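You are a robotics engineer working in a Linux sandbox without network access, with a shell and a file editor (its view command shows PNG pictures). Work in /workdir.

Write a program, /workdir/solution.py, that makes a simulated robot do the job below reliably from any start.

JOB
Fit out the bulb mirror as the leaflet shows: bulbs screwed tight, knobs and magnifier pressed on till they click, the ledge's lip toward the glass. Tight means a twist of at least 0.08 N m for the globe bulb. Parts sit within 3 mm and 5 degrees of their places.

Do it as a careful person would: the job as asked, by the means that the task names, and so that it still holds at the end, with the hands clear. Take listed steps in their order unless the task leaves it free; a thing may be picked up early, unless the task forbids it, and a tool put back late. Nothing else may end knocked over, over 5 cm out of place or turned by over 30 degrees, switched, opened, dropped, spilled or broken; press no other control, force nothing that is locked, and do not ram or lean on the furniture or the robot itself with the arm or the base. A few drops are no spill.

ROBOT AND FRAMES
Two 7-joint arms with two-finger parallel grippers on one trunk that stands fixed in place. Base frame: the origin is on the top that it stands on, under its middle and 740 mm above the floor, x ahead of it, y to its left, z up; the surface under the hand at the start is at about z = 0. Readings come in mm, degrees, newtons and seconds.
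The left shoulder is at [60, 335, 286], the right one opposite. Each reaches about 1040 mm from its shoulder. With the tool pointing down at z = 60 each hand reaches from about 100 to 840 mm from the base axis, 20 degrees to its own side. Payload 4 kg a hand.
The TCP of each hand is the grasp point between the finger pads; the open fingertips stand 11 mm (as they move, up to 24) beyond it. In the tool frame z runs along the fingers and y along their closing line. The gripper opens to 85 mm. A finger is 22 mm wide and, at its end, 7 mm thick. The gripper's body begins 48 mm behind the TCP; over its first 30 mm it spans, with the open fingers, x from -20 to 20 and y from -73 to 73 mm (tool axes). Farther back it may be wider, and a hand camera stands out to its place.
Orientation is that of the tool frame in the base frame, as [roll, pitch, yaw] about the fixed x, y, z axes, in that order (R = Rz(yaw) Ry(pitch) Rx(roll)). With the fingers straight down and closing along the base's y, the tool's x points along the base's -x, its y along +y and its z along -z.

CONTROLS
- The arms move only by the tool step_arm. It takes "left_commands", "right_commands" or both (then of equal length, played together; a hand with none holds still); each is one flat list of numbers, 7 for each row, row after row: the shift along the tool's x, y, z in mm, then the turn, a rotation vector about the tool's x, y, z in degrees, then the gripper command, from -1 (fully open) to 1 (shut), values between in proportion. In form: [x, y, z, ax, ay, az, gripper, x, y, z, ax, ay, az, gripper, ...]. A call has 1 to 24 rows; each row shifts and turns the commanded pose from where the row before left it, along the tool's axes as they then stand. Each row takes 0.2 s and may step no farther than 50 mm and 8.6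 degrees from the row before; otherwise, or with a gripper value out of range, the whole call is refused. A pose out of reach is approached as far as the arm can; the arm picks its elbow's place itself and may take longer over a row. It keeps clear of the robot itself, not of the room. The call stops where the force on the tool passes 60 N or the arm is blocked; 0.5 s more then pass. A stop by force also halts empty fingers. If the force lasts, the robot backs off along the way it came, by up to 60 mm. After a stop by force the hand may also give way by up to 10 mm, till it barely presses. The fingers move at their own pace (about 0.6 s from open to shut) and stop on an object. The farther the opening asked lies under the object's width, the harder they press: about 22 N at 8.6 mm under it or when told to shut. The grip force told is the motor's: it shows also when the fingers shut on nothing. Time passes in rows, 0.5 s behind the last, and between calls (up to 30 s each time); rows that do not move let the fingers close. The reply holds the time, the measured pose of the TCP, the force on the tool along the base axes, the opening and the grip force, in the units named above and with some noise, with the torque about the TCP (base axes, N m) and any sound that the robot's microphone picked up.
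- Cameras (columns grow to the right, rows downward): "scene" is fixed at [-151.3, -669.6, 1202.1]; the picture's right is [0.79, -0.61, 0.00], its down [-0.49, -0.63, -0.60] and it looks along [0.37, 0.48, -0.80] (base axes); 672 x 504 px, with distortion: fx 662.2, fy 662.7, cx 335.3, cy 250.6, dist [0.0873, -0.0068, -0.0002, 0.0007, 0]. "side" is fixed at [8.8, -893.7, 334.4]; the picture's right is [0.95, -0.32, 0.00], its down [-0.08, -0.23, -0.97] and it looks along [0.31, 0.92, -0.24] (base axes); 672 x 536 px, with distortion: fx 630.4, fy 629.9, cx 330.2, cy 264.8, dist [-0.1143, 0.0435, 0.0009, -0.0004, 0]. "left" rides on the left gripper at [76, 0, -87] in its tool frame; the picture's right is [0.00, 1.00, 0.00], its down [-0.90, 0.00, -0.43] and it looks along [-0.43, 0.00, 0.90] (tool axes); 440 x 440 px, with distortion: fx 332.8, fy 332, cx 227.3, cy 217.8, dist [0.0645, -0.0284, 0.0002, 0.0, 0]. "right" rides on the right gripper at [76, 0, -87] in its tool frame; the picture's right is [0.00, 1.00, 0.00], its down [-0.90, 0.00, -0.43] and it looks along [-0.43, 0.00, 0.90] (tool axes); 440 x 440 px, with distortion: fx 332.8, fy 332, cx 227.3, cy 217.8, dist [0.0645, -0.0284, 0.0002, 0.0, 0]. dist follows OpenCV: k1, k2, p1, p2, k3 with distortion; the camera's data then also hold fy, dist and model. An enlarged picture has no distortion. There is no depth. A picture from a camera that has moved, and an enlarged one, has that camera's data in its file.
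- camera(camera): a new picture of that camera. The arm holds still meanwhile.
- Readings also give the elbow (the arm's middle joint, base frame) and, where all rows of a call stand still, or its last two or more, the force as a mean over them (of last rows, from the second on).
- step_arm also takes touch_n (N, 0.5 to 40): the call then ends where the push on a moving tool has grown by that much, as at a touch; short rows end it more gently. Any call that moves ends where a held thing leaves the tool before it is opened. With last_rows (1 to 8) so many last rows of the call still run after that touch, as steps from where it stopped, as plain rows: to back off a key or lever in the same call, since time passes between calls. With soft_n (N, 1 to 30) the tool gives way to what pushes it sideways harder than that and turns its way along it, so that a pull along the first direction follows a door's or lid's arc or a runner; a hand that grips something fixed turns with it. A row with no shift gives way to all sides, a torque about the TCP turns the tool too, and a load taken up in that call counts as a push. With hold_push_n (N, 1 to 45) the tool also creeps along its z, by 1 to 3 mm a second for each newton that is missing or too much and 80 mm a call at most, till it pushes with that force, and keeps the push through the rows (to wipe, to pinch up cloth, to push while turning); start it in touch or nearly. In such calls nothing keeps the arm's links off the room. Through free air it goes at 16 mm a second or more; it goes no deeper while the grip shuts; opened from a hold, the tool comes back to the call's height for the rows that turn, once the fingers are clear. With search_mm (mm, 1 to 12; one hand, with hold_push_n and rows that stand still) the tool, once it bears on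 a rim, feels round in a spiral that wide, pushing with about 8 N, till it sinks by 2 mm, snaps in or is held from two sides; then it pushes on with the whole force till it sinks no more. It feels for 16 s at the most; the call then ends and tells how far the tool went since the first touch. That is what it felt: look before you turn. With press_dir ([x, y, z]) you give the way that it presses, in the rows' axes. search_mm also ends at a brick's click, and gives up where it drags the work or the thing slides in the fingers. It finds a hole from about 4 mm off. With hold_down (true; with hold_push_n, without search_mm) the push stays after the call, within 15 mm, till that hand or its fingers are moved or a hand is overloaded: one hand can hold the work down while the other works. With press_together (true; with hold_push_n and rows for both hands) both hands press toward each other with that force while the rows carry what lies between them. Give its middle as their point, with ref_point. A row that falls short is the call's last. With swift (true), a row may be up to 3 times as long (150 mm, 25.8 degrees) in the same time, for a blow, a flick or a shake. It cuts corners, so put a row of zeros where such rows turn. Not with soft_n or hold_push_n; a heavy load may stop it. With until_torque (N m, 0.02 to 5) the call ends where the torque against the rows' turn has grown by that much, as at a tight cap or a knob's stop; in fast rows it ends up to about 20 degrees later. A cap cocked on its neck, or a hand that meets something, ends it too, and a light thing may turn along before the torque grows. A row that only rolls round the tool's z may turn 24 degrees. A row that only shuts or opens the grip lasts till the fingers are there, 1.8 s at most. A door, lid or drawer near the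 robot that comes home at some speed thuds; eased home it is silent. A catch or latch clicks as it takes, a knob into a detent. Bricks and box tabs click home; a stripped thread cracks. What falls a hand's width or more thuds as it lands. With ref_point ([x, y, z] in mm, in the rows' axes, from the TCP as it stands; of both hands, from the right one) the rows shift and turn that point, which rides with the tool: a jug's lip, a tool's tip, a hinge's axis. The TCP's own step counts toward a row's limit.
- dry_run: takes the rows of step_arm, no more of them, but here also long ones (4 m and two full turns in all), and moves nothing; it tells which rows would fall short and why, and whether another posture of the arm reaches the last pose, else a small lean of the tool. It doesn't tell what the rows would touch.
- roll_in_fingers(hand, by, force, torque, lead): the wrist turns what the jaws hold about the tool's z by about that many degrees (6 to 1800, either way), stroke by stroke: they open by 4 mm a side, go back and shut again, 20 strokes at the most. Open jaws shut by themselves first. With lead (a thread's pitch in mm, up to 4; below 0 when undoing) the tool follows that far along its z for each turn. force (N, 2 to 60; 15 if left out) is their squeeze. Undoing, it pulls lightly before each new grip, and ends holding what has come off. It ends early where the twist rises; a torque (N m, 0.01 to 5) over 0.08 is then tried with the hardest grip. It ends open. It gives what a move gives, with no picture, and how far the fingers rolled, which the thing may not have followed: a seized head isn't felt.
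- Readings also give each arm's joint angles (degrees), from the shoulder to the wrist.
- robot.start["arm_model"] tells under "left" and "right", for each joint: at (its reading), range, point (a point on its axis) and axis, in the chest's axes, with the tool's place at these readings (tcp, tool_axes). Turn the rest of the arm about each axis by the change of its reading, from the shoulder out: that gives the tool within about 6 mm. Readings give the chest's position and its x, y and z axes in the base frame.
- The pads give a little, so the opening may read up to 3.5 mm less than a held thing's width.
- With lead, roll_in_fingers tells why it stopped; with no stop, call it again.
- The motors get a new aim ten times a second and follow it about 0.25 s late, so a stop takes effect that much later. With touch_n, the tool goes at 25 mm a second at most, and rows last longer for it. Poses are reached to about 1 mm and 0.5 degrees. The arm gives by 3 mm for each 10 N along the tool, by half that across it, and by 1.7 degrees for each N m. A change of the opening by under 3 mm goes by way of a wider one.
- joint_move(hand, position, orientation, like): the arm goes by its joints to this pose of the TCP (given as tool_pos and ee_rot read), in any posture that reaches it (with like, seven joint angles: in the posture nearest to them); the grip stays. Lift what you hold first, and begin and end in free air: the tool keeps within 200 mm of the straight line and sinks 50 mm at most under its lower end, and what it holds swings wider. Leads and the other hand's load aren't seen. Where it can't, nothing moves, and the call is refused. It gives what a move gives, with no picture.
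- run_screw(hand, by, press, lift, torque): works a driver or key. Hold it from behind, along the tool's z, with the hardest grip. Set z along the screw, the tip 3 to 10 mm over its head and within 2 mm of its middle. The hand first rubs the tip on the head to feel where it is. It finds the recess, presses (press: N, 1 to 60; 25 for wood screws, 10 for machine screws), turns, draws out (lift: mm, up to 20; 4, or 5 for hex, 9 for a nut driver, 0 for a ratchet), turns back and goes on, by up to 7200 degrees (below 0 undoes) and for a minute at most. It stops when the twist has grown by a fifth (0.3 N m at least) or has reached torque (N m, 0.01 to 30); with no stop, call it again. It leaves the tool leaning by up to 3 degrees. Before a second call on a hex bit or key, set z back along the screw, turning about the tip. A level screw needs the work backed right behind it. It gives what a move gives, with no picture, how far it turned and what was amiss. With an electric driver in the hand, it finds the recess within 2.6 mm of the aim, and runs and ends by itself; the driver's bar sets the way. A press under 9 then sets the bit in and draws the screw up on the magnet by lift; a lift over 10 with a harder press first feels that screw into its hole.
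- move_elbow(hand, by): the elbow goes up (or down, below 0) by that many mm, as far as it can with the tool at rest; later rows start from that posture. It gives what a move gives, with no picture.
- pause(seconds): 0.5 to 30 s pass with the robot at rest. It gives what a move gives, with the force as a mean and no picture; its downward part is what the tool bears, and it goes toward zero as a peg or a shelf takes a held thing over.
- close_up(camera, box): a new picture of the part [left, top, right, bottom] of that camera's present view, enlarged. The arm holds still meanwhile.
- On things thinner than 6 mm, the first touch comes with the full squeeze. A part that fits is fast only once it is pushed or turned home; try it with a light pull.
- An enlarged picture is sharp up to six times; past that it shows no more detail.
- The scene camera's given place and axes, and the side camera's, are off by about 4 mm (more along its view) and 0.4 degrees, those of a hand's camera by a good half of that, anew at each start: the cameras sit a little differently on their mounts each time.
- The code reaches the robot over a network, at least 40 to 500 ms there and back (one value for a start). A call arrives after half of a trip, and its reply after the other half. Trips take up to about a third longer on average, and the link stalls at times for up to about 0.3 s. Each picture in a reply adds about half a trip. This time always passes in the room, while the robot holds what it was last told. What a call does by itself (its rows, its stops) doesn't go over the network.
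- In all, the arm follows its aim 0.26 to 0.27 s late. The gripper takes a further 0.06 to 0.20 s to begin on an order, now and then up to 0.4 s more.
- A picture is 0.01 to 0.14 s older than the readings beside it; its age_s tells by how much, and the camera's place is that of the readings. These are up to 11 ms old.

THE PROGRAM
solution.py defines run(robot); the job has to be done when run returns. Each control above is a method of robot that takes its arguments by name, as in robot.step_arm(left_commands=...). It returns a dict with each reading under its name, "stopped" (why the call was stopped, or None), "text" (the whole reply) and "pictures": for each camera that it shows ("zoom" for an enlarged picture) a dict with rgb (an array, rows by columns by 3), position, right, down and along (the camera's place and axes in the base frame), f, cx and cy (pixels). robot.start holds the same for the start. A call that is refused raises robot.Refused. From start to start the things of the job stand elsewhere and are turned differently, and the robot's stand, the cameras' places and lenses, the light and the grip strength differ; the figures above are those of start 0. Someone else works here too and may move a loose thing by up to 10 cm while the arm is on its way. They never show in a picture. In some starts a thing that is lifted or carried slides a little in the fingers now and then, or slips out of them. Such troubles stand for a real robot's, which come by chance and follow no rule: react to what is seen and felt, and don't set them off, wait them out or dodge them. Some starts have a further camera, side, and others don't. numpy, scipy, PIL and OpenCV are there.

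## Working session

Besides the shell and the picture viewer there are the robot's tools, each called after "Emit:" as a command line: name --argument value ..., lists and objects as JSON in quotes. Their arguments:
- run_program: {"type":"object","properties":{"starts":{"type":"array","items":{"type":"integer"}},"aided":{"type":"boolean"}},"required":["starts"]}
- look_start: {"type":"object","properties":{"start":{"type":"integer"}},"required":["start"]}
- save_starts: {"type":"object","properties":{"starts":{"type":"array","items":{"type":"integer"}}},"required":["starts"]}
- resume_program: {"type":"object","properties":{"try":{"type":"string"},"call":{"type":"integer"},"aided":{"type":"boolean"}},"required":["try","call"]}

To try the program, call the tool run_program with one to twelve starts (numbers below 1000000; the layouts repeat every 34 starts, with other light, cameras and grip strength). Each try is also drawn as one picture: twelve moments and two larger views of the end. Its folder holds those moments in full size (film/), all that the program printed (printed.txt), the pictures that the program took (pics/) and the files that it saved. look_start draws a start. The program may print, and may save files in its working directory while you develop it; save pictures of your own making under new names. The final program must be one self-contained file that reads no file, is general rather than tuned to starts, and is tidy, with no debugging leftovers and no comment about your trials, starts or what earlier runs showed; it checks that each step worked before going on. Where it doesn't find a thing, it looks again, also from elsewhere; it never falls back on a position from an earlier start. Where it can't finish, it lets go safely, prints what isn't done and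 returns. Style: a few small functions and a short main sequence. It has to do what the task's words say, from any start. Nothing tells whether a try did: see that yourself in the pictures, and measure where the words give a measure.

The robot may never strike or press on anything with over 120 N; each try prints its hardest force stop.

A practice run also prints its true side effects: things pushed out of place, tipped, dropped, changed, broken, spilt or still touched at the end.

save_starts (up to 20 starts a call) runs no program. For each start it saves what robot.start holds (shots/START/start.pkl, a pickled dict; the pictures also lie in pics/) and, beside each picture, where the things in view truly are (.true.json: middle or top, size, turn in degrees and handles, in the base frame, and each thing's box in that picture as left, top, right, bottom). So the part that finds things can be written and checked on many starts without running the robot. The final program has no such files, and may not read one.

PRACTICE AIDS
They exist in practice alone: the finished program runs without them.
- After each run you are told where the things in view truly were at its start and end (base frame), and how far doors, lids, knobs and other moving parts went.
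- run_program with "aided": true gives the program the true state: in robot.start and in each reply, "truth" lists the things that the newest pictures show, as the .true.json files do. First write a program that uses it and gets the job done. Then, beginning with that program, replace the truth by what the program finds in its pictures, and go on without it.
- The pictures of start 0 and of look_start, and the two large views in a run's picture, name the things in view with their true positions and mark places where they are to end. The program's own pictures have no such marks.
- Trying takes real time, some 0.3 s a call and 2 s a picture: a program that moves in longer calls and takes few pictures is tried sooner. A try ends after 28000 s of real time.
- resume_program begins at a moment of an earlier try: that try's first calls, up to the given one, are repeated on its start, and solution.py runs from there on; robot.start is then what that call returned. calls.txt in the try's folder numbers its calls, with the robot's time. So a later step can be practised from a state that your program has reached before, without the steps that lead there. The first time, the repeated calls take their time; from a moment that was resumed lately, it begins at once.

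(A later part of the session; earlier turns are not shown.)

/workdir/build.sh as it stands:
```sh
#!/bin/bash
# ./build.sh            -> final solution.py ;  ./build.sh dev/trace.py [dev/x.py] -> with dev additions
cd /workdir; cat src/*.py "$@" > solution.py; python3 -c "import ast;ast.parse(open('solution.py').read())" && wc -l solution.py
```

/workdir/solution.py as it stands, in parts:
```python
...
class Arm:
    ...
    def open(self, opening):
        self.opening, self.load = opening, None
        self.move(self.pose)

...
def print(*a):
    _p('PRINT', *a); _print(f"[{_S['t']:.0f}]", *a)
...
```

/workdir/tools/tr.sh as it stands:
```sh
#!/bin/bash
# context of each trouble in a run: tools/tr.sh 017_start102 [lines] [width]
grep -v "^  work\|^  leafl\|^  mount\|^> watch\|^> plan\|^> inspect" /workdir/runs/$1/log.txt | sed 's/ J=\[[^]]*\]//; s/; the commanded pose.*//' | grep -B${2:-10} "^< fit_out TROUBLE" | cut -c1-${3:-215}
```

Emit:
run_program --starts '[204,173,176,181]' --aided true

```text
start 204: the program ran to its end; ended at 404 s after 187 calls; force stops 0; side effects: none; picture: runs/022_start204/film.png
truly, at the start (base frame, mm): bulb mirror frame middle [260.0, -94.0, 28.0], turned -12.0 degrees; phone ledge middle [402.0, -296.0, 9.0], turned 71.0 degrees; globe bulb middle [349.0, 361.0, 41.0], turned -129.0 degrees; globe bulb middle [364.0, 140.0, 41.0], turned 34.0 degrees; globe bulb middle [239.0, 125.0, 41.0], turned -134.0 degrees; globe bulb middle [478.0, 380.0, 41.0], turned -36.0 degrees; globe bulb middle [280.0, 347.0, 41.0], turned -169.0 degrees; globe bulb middle [495.0, 198.0, 41.0], turned -168.0 degrees; dimmer knob middle [344.0, -294.0, 16.0], turned -110.0 degrees; dimmer knob middle [349.0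, -433.0, 16.0], turned -90.0 degrees; round magnifier middle [263.0, -359.0, 15.0], turned -34.0 degrees; bulb holder middle [351.0, 260.0, 17.0], turned -90.0 degrees; dressing table light button middle [738.0, -480.0, 363.0], slid to -0.0 (shut 0.0, open 3.0); bulb mirror leaflet middle [643.0, -45.0, 133.0], turned -90.0 degrees; ceiling light button middle [738.0, -540.0, 363.0], slid to -0.0 (shut 0.0, open 3.0); blue work board middle [350.0, -30.0, 8.0], turned -90.0 degrees
truly, at the end (base frame, mm): bulb mirror frame middle [260.0, -94.0, 28.0], turned -12.0 degrees; phone ledge middle [240.0, -191.0, 46.0], turned -12.0 degrees; globe bulb middle [349.0, 361.0, 41.0], turned -129.0 degrees; globe bulb middle [364.0, 140.0, 41.0], turned 34.0 degrees; globe bulb middle [239.0, 125.0, 41.0], turned -134.0 degrees; globe bulb middle [478.0, 380.0, 41.0], turned -36.0 degrees; globe bulb middle [280.0, 347.0, 41.0], turned -169.0 degrees; globe bulb middle [495.0, 198.0, 41.0], turned -168.0 degrees; dimmer knob middle [344.0, -294.0, 16.0], turned -110.0 degrees; dimmer knob middle [349.0, -433.0, 16.0], turned -90.0 degrees; round magnifier middle [263.0, -359.0, 15.0], turned -34.0 degrees; bulb holder middle [351.0, 260.0, 17.0], turned -90.0 degrees
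truly, parts that move: dressing table light button slides from 0 (shut) to 3 (open) mm: -0 at the start, -0 to -0 on the way, -0 at the end; ceiling light button slides from 0 (shut) to 3 (open) mm: -0 at the start, -0 to -0 on the way, -0 at the end
[404] The mirror is fitted out.

start 173: the program ran to its end; ended at 435 s after 179 calls; force stops 0; side effects: none; picture: runs/022_start173/film.png
truly, at the start (base frame, mm): bulb mirror frame middle [279.0, -71.0, 29.0], turned 26.0 degrees; phone ledge middle [208.0, -448.0, 13.0], turned 109.0 degrees; globe bulb middle [408.0, 381.0, 41.0], turned 48.0 degrees; globe bulb middle [322.0, 159.0, 41.0], turned -79.0 degrees; globe bulb middle [211.0, 194.0, 41.0], turned -54.0 degrees; globe bulb middle [244.0, 264.0, 41.0], turned 98.0 degrees; globe bulb middle [414.0, 166.0, 41.0], turned 172.0 degrees; globe bulb middle [516.0, 222.0, 41.0], turned 1.0 degrees; dimmer knob middle [362.0, -316.0, 16.0], turned 92.0 degrees; dimmer knob middle [542.0, -287.0, 14.0], turned -88.0 degrees; round magnifier middle [409.0, -407.0, 15.0], turned 164.0 degrees; bulb holder middle [363.0, 245.0, 17.0], turned -90.0 degrees; bulb mirror leaflet middle [643.0, -45.0, 133.0], turned -90.0 degrees; blue work board middle [363.0, -45.0, 8.0], turned -90.0 degrees; dressing table light button middle [738.0, -480.0, 363.0], slid to -0.0 (shut 0.0, open 3.0)
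truly, at the end (base frame, mm): bulb mirror frame middle [279.0, -71.0, 29.0], turned 26.0 degrees; phone ledge middle [322.0, -161.0, 47.0], turned 26.0 degrees; globe bulb middle [408.0, 381.0, 41.0], turned 48.0 degrees; globe bulb middle [322.0, 159.0, 41.0], turned -79.0 degrees; globe bulb middle [211.0, 194.0, 41.0], turned -54.0 degrees; globe bulb middle [244.0, 264.0, 41.0], turned 98.0 degrees; globe bulb middle [414.0, 166.0, 41.0], turned 172.0 degrees; globe bulb middle [516.0, 222.0, 41.0], turned 1.0 degrees; dimmer knob middle [362.0, -316.0, 16.0], turned 92.0 degrees; dimmer knob middle [542.0, -287.0, 14.0], turned -88.0 degrees; round magnifier middle [409.0, -407.0, 15.0], turned 164.0 degrees; bulb holder middle [363.0, 245.0, 17.0], turned -90.0 degrees
truly, parts that move: dressing table light button slides from 0 (shut) to 3 (open) mm: -0 at the start, -0 to -0 on the way, -0 at the end; ceiling light button slides from 0 (shut) to 3 (open) mm: -0 at the start, -0 to -0 on the way, -0 at the end
[434] The mirror is fitted out.

start 176: the program ran to its end; ended at 735 s after 331 calls; force stops 0; side effects: none; picture: runs/022_start176/film.png
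truly, at the start (base frame, mm): bulb mirror frame middle [308.0, 5.0, 29.0], turned -90.0 degrees; phone ledge middle [243.0, -196.0, 13.0], turned -179.0 degrees; globe bulb middle [352.0, 416.0, 41.0], turned -159.0 degrees; globe bulb middle [454.0, 304.0, 41.0], turned -93.0 degrees; globe bulb middle [417.0, 416.0, 41.0], turned 81.0 degrees; globe bulb middle [126.0, 63.0, 35.0], turned -58.0 degrees; globe bulb middle [167.0, 237.0, 41.0], turned 10.0 degrees; globe bulb middle [234.0, 399.0, 21.0], turned -177.0 degrees; dimmer knob middle [133.0, -23.0, 14.0], turned -1.0 degrees; dimmer knob middle [137.0, -325.0, 14.0], turned -120.0 degrees; round magnifier middle [440.0, -215.0, 15.0], turned 110.0 degrees; bulb holder middle [313.0, 295.0, 17.0], turned -90.0 degrees; bulb mirror leaflet middle [593.0, 5.0, 133.0], turned -90.0 degrees; blue work board middle [313.0, 5.0, 8.0], turned -90.0 degrees
truly, at the end (base frame, mm): bulb mirror frame middle [308.0, 5.0, 29.0], turned -90.0 degrees; phone ledge middle [209.0, 5.0, 47.0], turned -90.0 degrees; globe bulb middle [352.0, 416.0, 41.0], turned -159.0 degrees; globe bulb middle [454.0, 304.0, 41.0], turned -93.0 degrees; globe bulb middle [417.0, 416.0, 41.0], turned 81.0 degrees; globe bulb middle [126.0, 63.0, 35.0], turned -58.0 degrees; globe bulb middle [167.0, 237.0, 41.0], turned 10.0 degrees; globe bulb middle [234.0, 399.0, 21.0], turned -177.0 degrees; dimmer knob middle [133.0, -23.0, 14.0], turned -1.0 degrees; dimmer knob middle [137.0, -325.0, 14.0], turned -120.0 degrees; round magnifier middle [440.0, -215.0, 15.0], turned 110.0 degrees; bulb holder middle [313.0, 295.0, 17.0], turned -90.0 degrees; ceiling light button middle [688.0, -490.0, 363.0], slid to -0.0 (shut 0.0,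 open 3.0); dressing table light button middle [688.0, -430.0, 363.0], slid to -0.0 (shut 0.0, open 3.0)
truly, parts that move: ceiling light button slides from 0 (shut) to 3 (open) mm: -0 at the start, -0 to -0 on the way, -0 at the end; dressing table light button slides from 0 (shut) to 3 (open) mm: -0 at the start, -0 to -0 on the way, -0 at the end
[295] Looking again: the ledge slipped from the left hand.
[735] The mirror is fitted out.

start 181: the program ran to its end; ended at 846 s after 369 calls; force stops 0; side effects: none; picture: runs/022_start181/film.png
truly, at the start (base frame, mm): bulb mirror frame middle [300.0, 7.0, 29.0], turned 8.0 degrees; phone ledge middle [336.0, -337.0, 13.0], turned 82.0 degrees; globe bulb middle [164.0, 266.0, 41.0], turned 100.0 degrees; globe bulb middle [324.0, 466.0, 41.0], turned 126.0 degrees; globe bulb middle [178.0, 463.0, 41.0], turned -61.0 degrees; globe bulb middle [451.0, 444.0, 41.0], turned -128.0 degrees; globe bulb middle [282.0, 218.0, 41.0], turned -177.0 degrees; globe bulb middle [432.0, 295.0, 41.0], turned 59.0 degrees; dimmer knob middle [451.0, -294.0, 16.0], turned -169.0 degrees; dimmer knob middle [176.0, -250.0, 16.0], turned 115.0 degrees; round magnifier middle [270.0, -329.0, 15.0], turned 156.0 degrees; bulb holder middle [313.0, 345.0, 17.0], turned -90.0 degrees; bulb mirror leaflet middle [593.0, 55.0, 133.0], turned -90.0 degrees; dressing table light button middle [688.0, -380.0, 363.0], slid to -0.0 (shut 0.0, open 3.0); blue work board middle [313.0, 55.0, 8.0], turned -90.0 degrees
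truly, at the end (base frame, mm): bulb mirror frame middle [300.0, 7.0, 29.0], turned 8.0 degrees; phone ledge middle [336.0, -337.0, 13.0], turned 82.0 degrees; globe bulb middle [164.0, 266.0, 41.0], turned 100.0 degrees; globe bulb middle [324.0, 466.0, 41.0], turned 126.0 degrees; globe bulb middle [178.0, 463.0, 41.0], turned -61.0 degrees; globe bulb middle [451.0, 444.0, 41.0], turned -128.0 degrees; globe bulb middle [282.0, 218.0, 41.0], turned -177.0 degrees; globe bulb middle [432.0, 295.0, 41.0], turned 59.0 degrees; dimmer knob middle [451.0, -294.0, 16.0], turned -169.0 degrees; dimmer knob middle [176.0, -250.0, 16.0], turned 115.0 degrees; round magnifier middle [270.0, -329.0, 15.0], turned 156.0 degrees; bulb holder middle [313.0, 345.0, 17.0], turned -90.0 degrees; dressing table light button middle [688.0, -380.0, 363.0], slid to -0.0 (shut 0.0, open 3.0)
truly, parts that move: dressing table light button slides from 0 (shut) to 3 (open) mm: -0 at the start, -0 to -0 on the way, -0 at the end
[218] Looking again: no ledge is to be seen that a hand can take.
[428] Looking again: no ledge is to be seen that a hand can take.
[626] Looking again: no ledge is to be seen that a hand can take.
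[835] Looking again: no ledge is to be seen that a hand can take.
[846] Not done: the ledge.
```

```bash
cd /workdir; for s in 204 173 176 181; do echo "== $s"; grep "^< plan\|^< inspect\|^> set_down\|^> hand_over\|TROUBLE\|^< insert\|^< misfit" runs/022_start$s/log.txt | cut -c1-190 | head -14; done; echo; tools/tr.sh 022_start176 14 200 | head -16
```

```text
== 204
< inspect cpu 5.5 ledge [403.8,-295.8,14.5]z[-0.92,0.32,0.24] T76.3 true [402.0, -296.0, 9.0] yaw 71.0 T78 err [0.8,0.5,1.1]
< plan cpu 0.5 ['r 12.2 w70 lean4 rel80 move', 'r 12.4 w70 lean6 rel70 move']
> set_down t=235 #101 
< inspect cpu 5.9 ledge [406.3,70.3,14.7]z[0.42,-0.88,0.23] T76.8 true [406.0, 69.0, 9.0] yaw -154.0 T78 err [0.8,0.3,1.3]
< plan cpu 2.0 ['r 5.2 w70 lean13 rel90 hand', 'r 5.8 w70 lean13 rel90 hand']
> hand_over t=311 #136 
< insert cpu 0.0 in=True off=[-0.2,-0.7,-0.6]
< misfit cpu 2.8 [-0.1,0.9,-1.2,-2.4,0.7,-0.7]
== 173
< inspect cpu 4.3 ledge [208.3,-448.8,8.8]z[0.94,0.34,0.00] T89.9 true [208.0, -448.0, 13.0] yaw 109.0 T90 err [0.3,-0.8,0.3]
< plan cpu 0.3 ['r 15.3 w70 lean30 rel60 move', 'r 15.4 w70 lean20 rel70 move']
> set_down t=249 #97 
< inspect cpu 4.3 ledge [414.7,-248.0,9.0]z[0.33,-0.94,0.00] T89.8 true [414.0, -247.0, 13.0] yaw 19.0 T90 err [0.6,-1.0,0.5]
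< plan cpu 2.3 ['r 3.9 w70 lean1 rel90 hand', 'r 4.1 w70 lean1 rel90 hand']
> hand_over t=319 #127 
< insert cpu 0.1 in=True off=[-1.9,-0.6,-0.7]
< misfit cpu 3.1 [-0.4,1.4,-1.0,0.2,0.2,0.0]
== 176
< inspect cpu 4.5 ledge [243.0,-195.9,8.4]z[-0.02,1.00,0.01] T89.6 true [243.0, -196.0, 13.0] yaw -179.0 T90 err [0.0,0.1,-0.1]
< plan cpu 0.2 ['l 13.2 w70 lean1 rel90 move', 'l 13.9 w70 lean10 rel80 move']
> set_down t=289 #122 
< set_down TROUBLE the ledge slipped from the left hand
< fit_out TROUBLE the ledge slipped from the left hand
< inspect cpu 2.9 ledge [249.9,-239.7,8.5]z[-0.03,1.00,-0.01] T90.8 true [250.0, -240.0, 13.0] yaw -178.0 T90 err [-0.1,0.4,-0.0]
< plan cpu 0.2 ['l 13.3 w70 lean1 rel90 move', 'l 14.0 w70 lean11 rel80 move']
> set_down t=564 #246 
< inspect cpu 3.7 ledge [225.5,-245.2,8.2]z[-1.00,-0.03,-0.02] T91.4 true [225.0, -245.0, 13.0] yaw -88.0 T90 err [0.3,-0.2,-0.3]
< plan cpu 1.2 ['l 5.5 w70 lean1 rel90 hand', 'l 5.6 w70 lean1 rel90 hand']
> hand_over t=636 #280 
< insert cpu 0.0 in=True off=[-1.1,-0.4,-0.4]
< misfit cpu 2.3 [-0.3,1.9,-1.2,2.4,0.2,0.0]
== 181
< inspect cpu 5.1 ledge [336.9,-337.7,8.5]z[0.99,-0.14,0.00] T89.8 true [336.0, -337.0, 13.0] yaw 82.0 T90 err [0.9,-0.6,0.0]
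< plan cpu 0.3 []
< fit_out TROUBLE no ledge is to be seen that a hand can take
< inspect cpu 3.3 ledge [336.6,-337.9,8.3]z[0.99,-0.15,-0.00] T90.1 true [336.0, -337.0, 13.0] yaw 82.0 T90 err [0.6,-0.8,-0.2]
< plan cpu 0.1 []
< fit_out TROUBLE no ledge is to be seen that a hand can take
< inspect cpu 3.8 ledge [336.7,-337.7,8.4]z[0.99,-0.14,-0.00] T90.2 true [336.0, -337.0, 13.0] yaw 82.0 T90 err [0.8,-0.6,-0.1]
< plan cpu 0.2 []
< fit_out TROUBLE no ledge is to be seen that a hand can take
< inspect cpu 2.6 ledge [336.7,-338.0,8.5]z[0.99,-0.15,-0.00] T90.1 true [336.0, -337.0, 13.0] yaw 82.0 T90 err [0.7,-1.0,0.0]
< plan cpu 0.1 []
< fit_out TROUBLE no ledge is to be seen that a hand can take

    #114 277.5 l step_24  p=[324.2,-143.0,190.9] r=[-179.3,0.7,-77.3] F=[0.6,-1.3,-0.2] M=[0.01,0.01,0.0] w=85.0 
    #115 279.4 l step_6  p=[243.4,-207.6,92.8] r=[-179.7,0.2,-89.2] F=[0.2,0.5,-0.1] M=[0.02,-0.06,-0.02] w=85.0 
    #116 279.4 l close  p=[243.4,-207.6,92.8] r=[-179.7,0.2,-89.2] F=[0.2,0.5,-0.1] M=[0.02,-0.06,-0.02] w=85.0 
  fit[pick_up] ag=0.84 d=[-0.9,-1.2,1.1,0.5,-0.0,0.2] ledge [243.9,-194.8,7.2]z[-0.02,1.00,-0.00] T90.1 true [243.0, -196.0, 13.0] yaw -179.0 T90 err [0.9,1.2,-1.3]
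    #117 280.7 l step_1  p=[243.4,-207.1,92.3] r=[-179.7,0.2,-89.2] F=[-0.3,0.0,0.4] M=[0.0,-0.02,0.02] w=85.0 
    #118 281.8 l step_2  p=[242.8,-208.3,64.1] r=[-179.7,0.2,-89.2] F=[-0.6,-0.5,-0.5] M=[0.01,0.01,0.01] w=85.0 
    #119 284.1 l step_8 {'touch_n': 4} p=[242.6,-206.8,26.0] r=[-179.5,0.5,-88.9] F=[-0.3,0.6,-0.8] M=[0.01,0.01,-0.02] w=85.0 
    #120 285.0 l step_1  p=[243.1,-208.2,22.9] r=[-179.5,0.5,-88.9] F=[0.6,0.5,0.9] M=[-0.02,-0.01,0.01] w=85.0 
    #121 286.9 l step_1  p=[243.3,-208.5,23.6] r=[-179.5,0.4,-88.9] F=[-0.3,1.3,2.5] M=[0.03,0.0,0.02] w=69.9 
    #122 288.8 l step_6  p=[243.3,-209.3,93.8] r=[-179.5,0.4,-88.9] F=[-0.4,-0.6,-1.6] M=[0.0,-0.02,-0.01] w=69.9 
> set_down t=289 #122 
    #123 292.0 r joint  p=[289.6,-529.8,299.7] r=[-180.0,-0.3,-34.9] F=[0.4,-0.2,-0.2] M=[0.03,-0.02,-0.01] w=85.0 
    #125 295.0 l step_23  p=[242.7,-216.0,180.4] r=[-179.7,0.5,-69.4] F=[0.6,0.0,0.9] M=[0.01,-0.02,-0.03] w=0.0 ['heard: thud','stopped in row 8 (left hand): the held thing left the tool
< set_down TROUBLE the ledge slipped from the left hand
< fit_out TROUBLE the ledge slipped from the left hand
```

```bash
cd /workdir && grep -l "^< plan.*\['[lr] [0-9.]* w46" runs/01[7-9]_*/log.txt runs/02*/log.txt; for f in $(grep -l "^< plan.*\['[lr] [0-9.]* w46" runs/01[7-9]_*/log.txt runs/02*/log.txt); do grep -A60 "^< plan.*\['[lr] [0-9.]* w46" $f | grep "^< plan\|^> set_down\|^> hand_over\|TROUBLE\|^> place" | head -4 | cut -c1-140; done; echo; grep -h "slipped" runs/01[78]_*/printed.txt runs/02[01]_*/printed.txt | sed 's/.*the \(.*\) slipped.*/\1/' | sort | uniq -c; grep -l "slipped" runs/01[78]_*/printed.txt runs/02[01]_*/printed.txt
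```

```text
runs/017_start107/log.txt
runs/017_start116/log.txt
runs/017_start131/log.txt
runs/021_start233/log.txt
< plan cpu 0.6 ['l 8.4 w46 lean1 rel90 move', 'l 8.7 w46 lean1 rel90 move']
< pick_up TROUBLE the left hand missed the ledge
< fit_out TROUBLE the left hand missed the ledge
< plan cpu 0.8 ['l 9.7 w46 lean10 rel90 move', 'r 9.8 w70 lean20 rel70 move']
> set_down t=244 #107 
< plan cpu 2.0 ['l 4.1 w70 lean1 rel90 hand', 'l 4.2 w70 lean1 rel90 hand']
< pick_up TROUBLE the ledge slipped from the left hand
< plan cpu 0.5 ['l 11.0 w46 lean13 rel90 move', 'l 11.8 w46 lean23 rel90 move']
> set_down t=230 #99 
< plan cpu 1.8 ['l 5.9 w70 lean8 rel100 hand', 'l 6.6 w70 lean8 rel100 hand']
< pick_up TROUBLE the left hand missed the ledge
< plan cpu 0.4 ['l 11.0 w46 lean13 rel90 move', 'l 11.9 w46 lean23 rel90 move']
> set_down t=238 #110 
< plan cpu 2.1 ['l 5.2 w70 lean1 rel90 hand', 'l 5.9 w70 lean1 rel90 hand']
> hand_over t=306 #143 

      1 knob
      3 ledge
runs/017_start116/printed.txt
runs/017_start131/printed.txt
runs/021_start209/printed.txt
```

```bash
cd /workdir && for r in 017_start116 017_start131; do echo == $r; grep -v "^  work\|^  leafl\|^  mount\|^> watch\|^> plan\|^> inspect" runs/$r/log.txt | sed 's/ J=\[[^]]*\]//; s/; the commanded pose.*//; s/ M=\[[^]]*\]//' | grep -B6 "^< [a-z_]* TROUBLE.*slipped" | grep -v "fit_out" | cut -c1-200; done; grep -h "w=\(69\|70\|71\)\.[0-9] " runs/02[01]_*/log.txt | grep -o "w=[0-9.]*" | sort | uniq -c | sort -k2 | tr '\n' ' '
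```

```text
== 017_start116
    #135 313.2 l step_2  p=[248.4,-232.5,63.1] r=[179.9,1.0,-170.1] F=[-0.4,-0.5,0.1] w=85.2 
    #136 315.6 l step_8 {'touch_n': 4} p=[249.2,-235.6,24.5] r=[179.9,1.1,-170.6] F=[-0.9,1.0,-1.1] w=84.7 
    #137 316.6 l step_1  p=[247.9,-232.2,23.5] r=[-180.0,1.5,-170.3] F=[0.0,-0.1,0.3] w=85.3 
    #138 317.5 l step_1  p=[248.4,-233.6,23.8] r=[179.9,1.5,-170.3] F=[0.3,0.2,-0.1] w=85.3 
    #139 319.4 l step_1  p=[248.4,-233.5,23.9] r=[179.8,1.4,-170.4] F=[0.5,0.4,-0.2] w=69.9 
    #140 321.8 l step_7  p=[249.4,-233.0,94.4] r=[-180.0,1.3,-170.4] F=[-0.2,-0.9,-0.5] w=0.0 ['stopped in row 7 (left hand): the held thing left the tool
< pick_up TROUBLE the ledge slipped from the left hand
== 017_start131
    #228 529.5 l step_1  p=[263.2,-352.2,96.6] r=[179.8,-10.9,-66.7] F=[0.0,0.1,0.3] w=85.1 
    #229 530.7 l step_2  p=[266.0,-353.2,64.7] r=[-179.8,-11.0,-66.9] F=[-0.2,-0.4,-0.9] w=85.1 
    #230 533.1 l step_8 {'touch_n': 4} p=[265.8,-354.5,28.6] r=[-179.9,-11.1,-66.4] F=[-0.1,-0.3,0.0] w=85.1 
    #231 534.2 l step_1  p=[266.8,-353.6,25.5] r=[-179.9,-11.1,-66.3] F=[-0.9,0.8,0.1] w=85.1 
    #232 536.1 l step_1  p=[266.6,-353.4,25.9] r=[-179.9,-11.2,-66.4] F=[0.3,1.1,2.4] w=69.9 
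    #233 539.2 l step_7  p=[266.7,-354.6,96.3] r=[-179.8,-11.0,-66.4] F=[-0.3,-0.4,-0.4] w=0.1 ['stopped in row 7 (left hand): the held thing left the tool
< pick_up TROUBLE the ledge slipped from the left hand
--
    #386 882.7 r step_1  p=[296.9,-441.9,105.3] r=[179.2,9.4,-41.0] F=[-0.4,-0.8,-0.1] w=43.9 
    #387 883.8 r step_2  p=[297.6,-442.1,75.0] r=[179.2,9.4,-41.0] F=[-0.3,0.1,0.1] w=43.9 
    #388 886.2 r step_8 {'touch_n': 4} p=[297.4,-441.8,36.9] r=[179.1,9.4,-41.0] F=[0.9,-0.1,0.4] w=43.9 
    #389 887.2 r step_1  p=[296.3,-441.7,36.2] r=[179.6,9.7,-41.4] F=[0.1,1.0,-0.2] w=43.9 
    #390 889.0 r step_1  p=[296.5,-441.7,35.8] r=[179.6,9.7,-41.4] F=[0.4,-0.6,-0.5] w=27.5 
    #391 891.6 r step_6  p=[297.2,-441.4,105.6] r=[179.6,9.6,-41.4] F=[0.3,-0.7,-1.2] w=0.0 ['stopped in row 6 (right hand): the held thing left the tool
< pick_up TROUBLE the knob slipped from the right hand
     14 w=69.0      12 w=69.7      32 w=69.8      31 w=69.9      49 w=70.0      43 w=70.1      10 w=70.2      18 w=70.3      17 w=70.4      27 w=70.5       6 w=70.6       6 w=70.9       2 w=71.0       4 w=71.1 
```

```bash
cd /workdir && ./build.sh && cp -r src src_023 && python3 - <<'EOF'
import ast,re
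s=open('solution.py').read(); t=ast.parse(s)
names=[n.id for n in ast.walk(t) if isinstance(n,ast.Name) and isinstance(n.ctx,ast.Load)]+[n.attr for n in ast.walk(t) if isinstance(n,ast.Attribute)]
defs=[n.name for n in ast.walk(t) if isinstance(n,(ast.FunctionDef,ast.ClassDef))]+[a.asname or a.name for n in ast.walk(t) if isinstance(n,(ast.Import,ast.ImportFrom)) for a in n.names]
defs+=[x.id for n in t.body if isinstance(n,ast.Assign) for g in n.targets for x in ast.walk(g) if isinstance(x,ast.Name)]
print('unused:',[d for d in defs if d not in names and not d.startswith('__')])
print('longest line',max(map(len,s.splitlines())),'longest function',max((n.end_lineno-n.lineno+1,n.name) for n in ast.walk(t) if isinstance(n,ast.FunctionDef)))
print(re.findall(r'.*(?:truth|open\(["\']|pickle|print\().*',s))
import random; random.seed(7); L=list(range(34)); random.shuffle(L); L+= [0,13]
print([34*random.randrange(30,25000)+l for l in L]); print(L)
EOF
md5sum solution.py
```

```text
1365 solution.py
unused: []
longest line 120 longest function (23, 'outline')
['            print(f"Looking again: {trouble}.")', '    print(f"Not done: {\', \'.join(site.name for site in left)}." if left else "The mirror is fitted out.")']
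[56243, 247328, 52919, 621190, 149366, 323670, 467981, 161718, 603419, 132258, 637058, 344722, 625200, 760837, 202399, 115827, 648985, 637411, 712838, 210346, 415894, 109564, 611281, 794394, 70969, 629785, 67439, 690668, 230454, 554065, 759083, 593427, 477403, 351002, 519724, 653391]
[7, 12, 15, 10, 4, 24, 5, 14, 21, 32, 0, 30, 8, 19, 31, 23, 27, 13, 28, 22, 6, 16, 29, 18, 11, 3, 17, 26, 2, 1, 33, 25, 9, 20, 0, 13]
34a03d7eaf547d8b2c6405c80561cbac  solution.py
```

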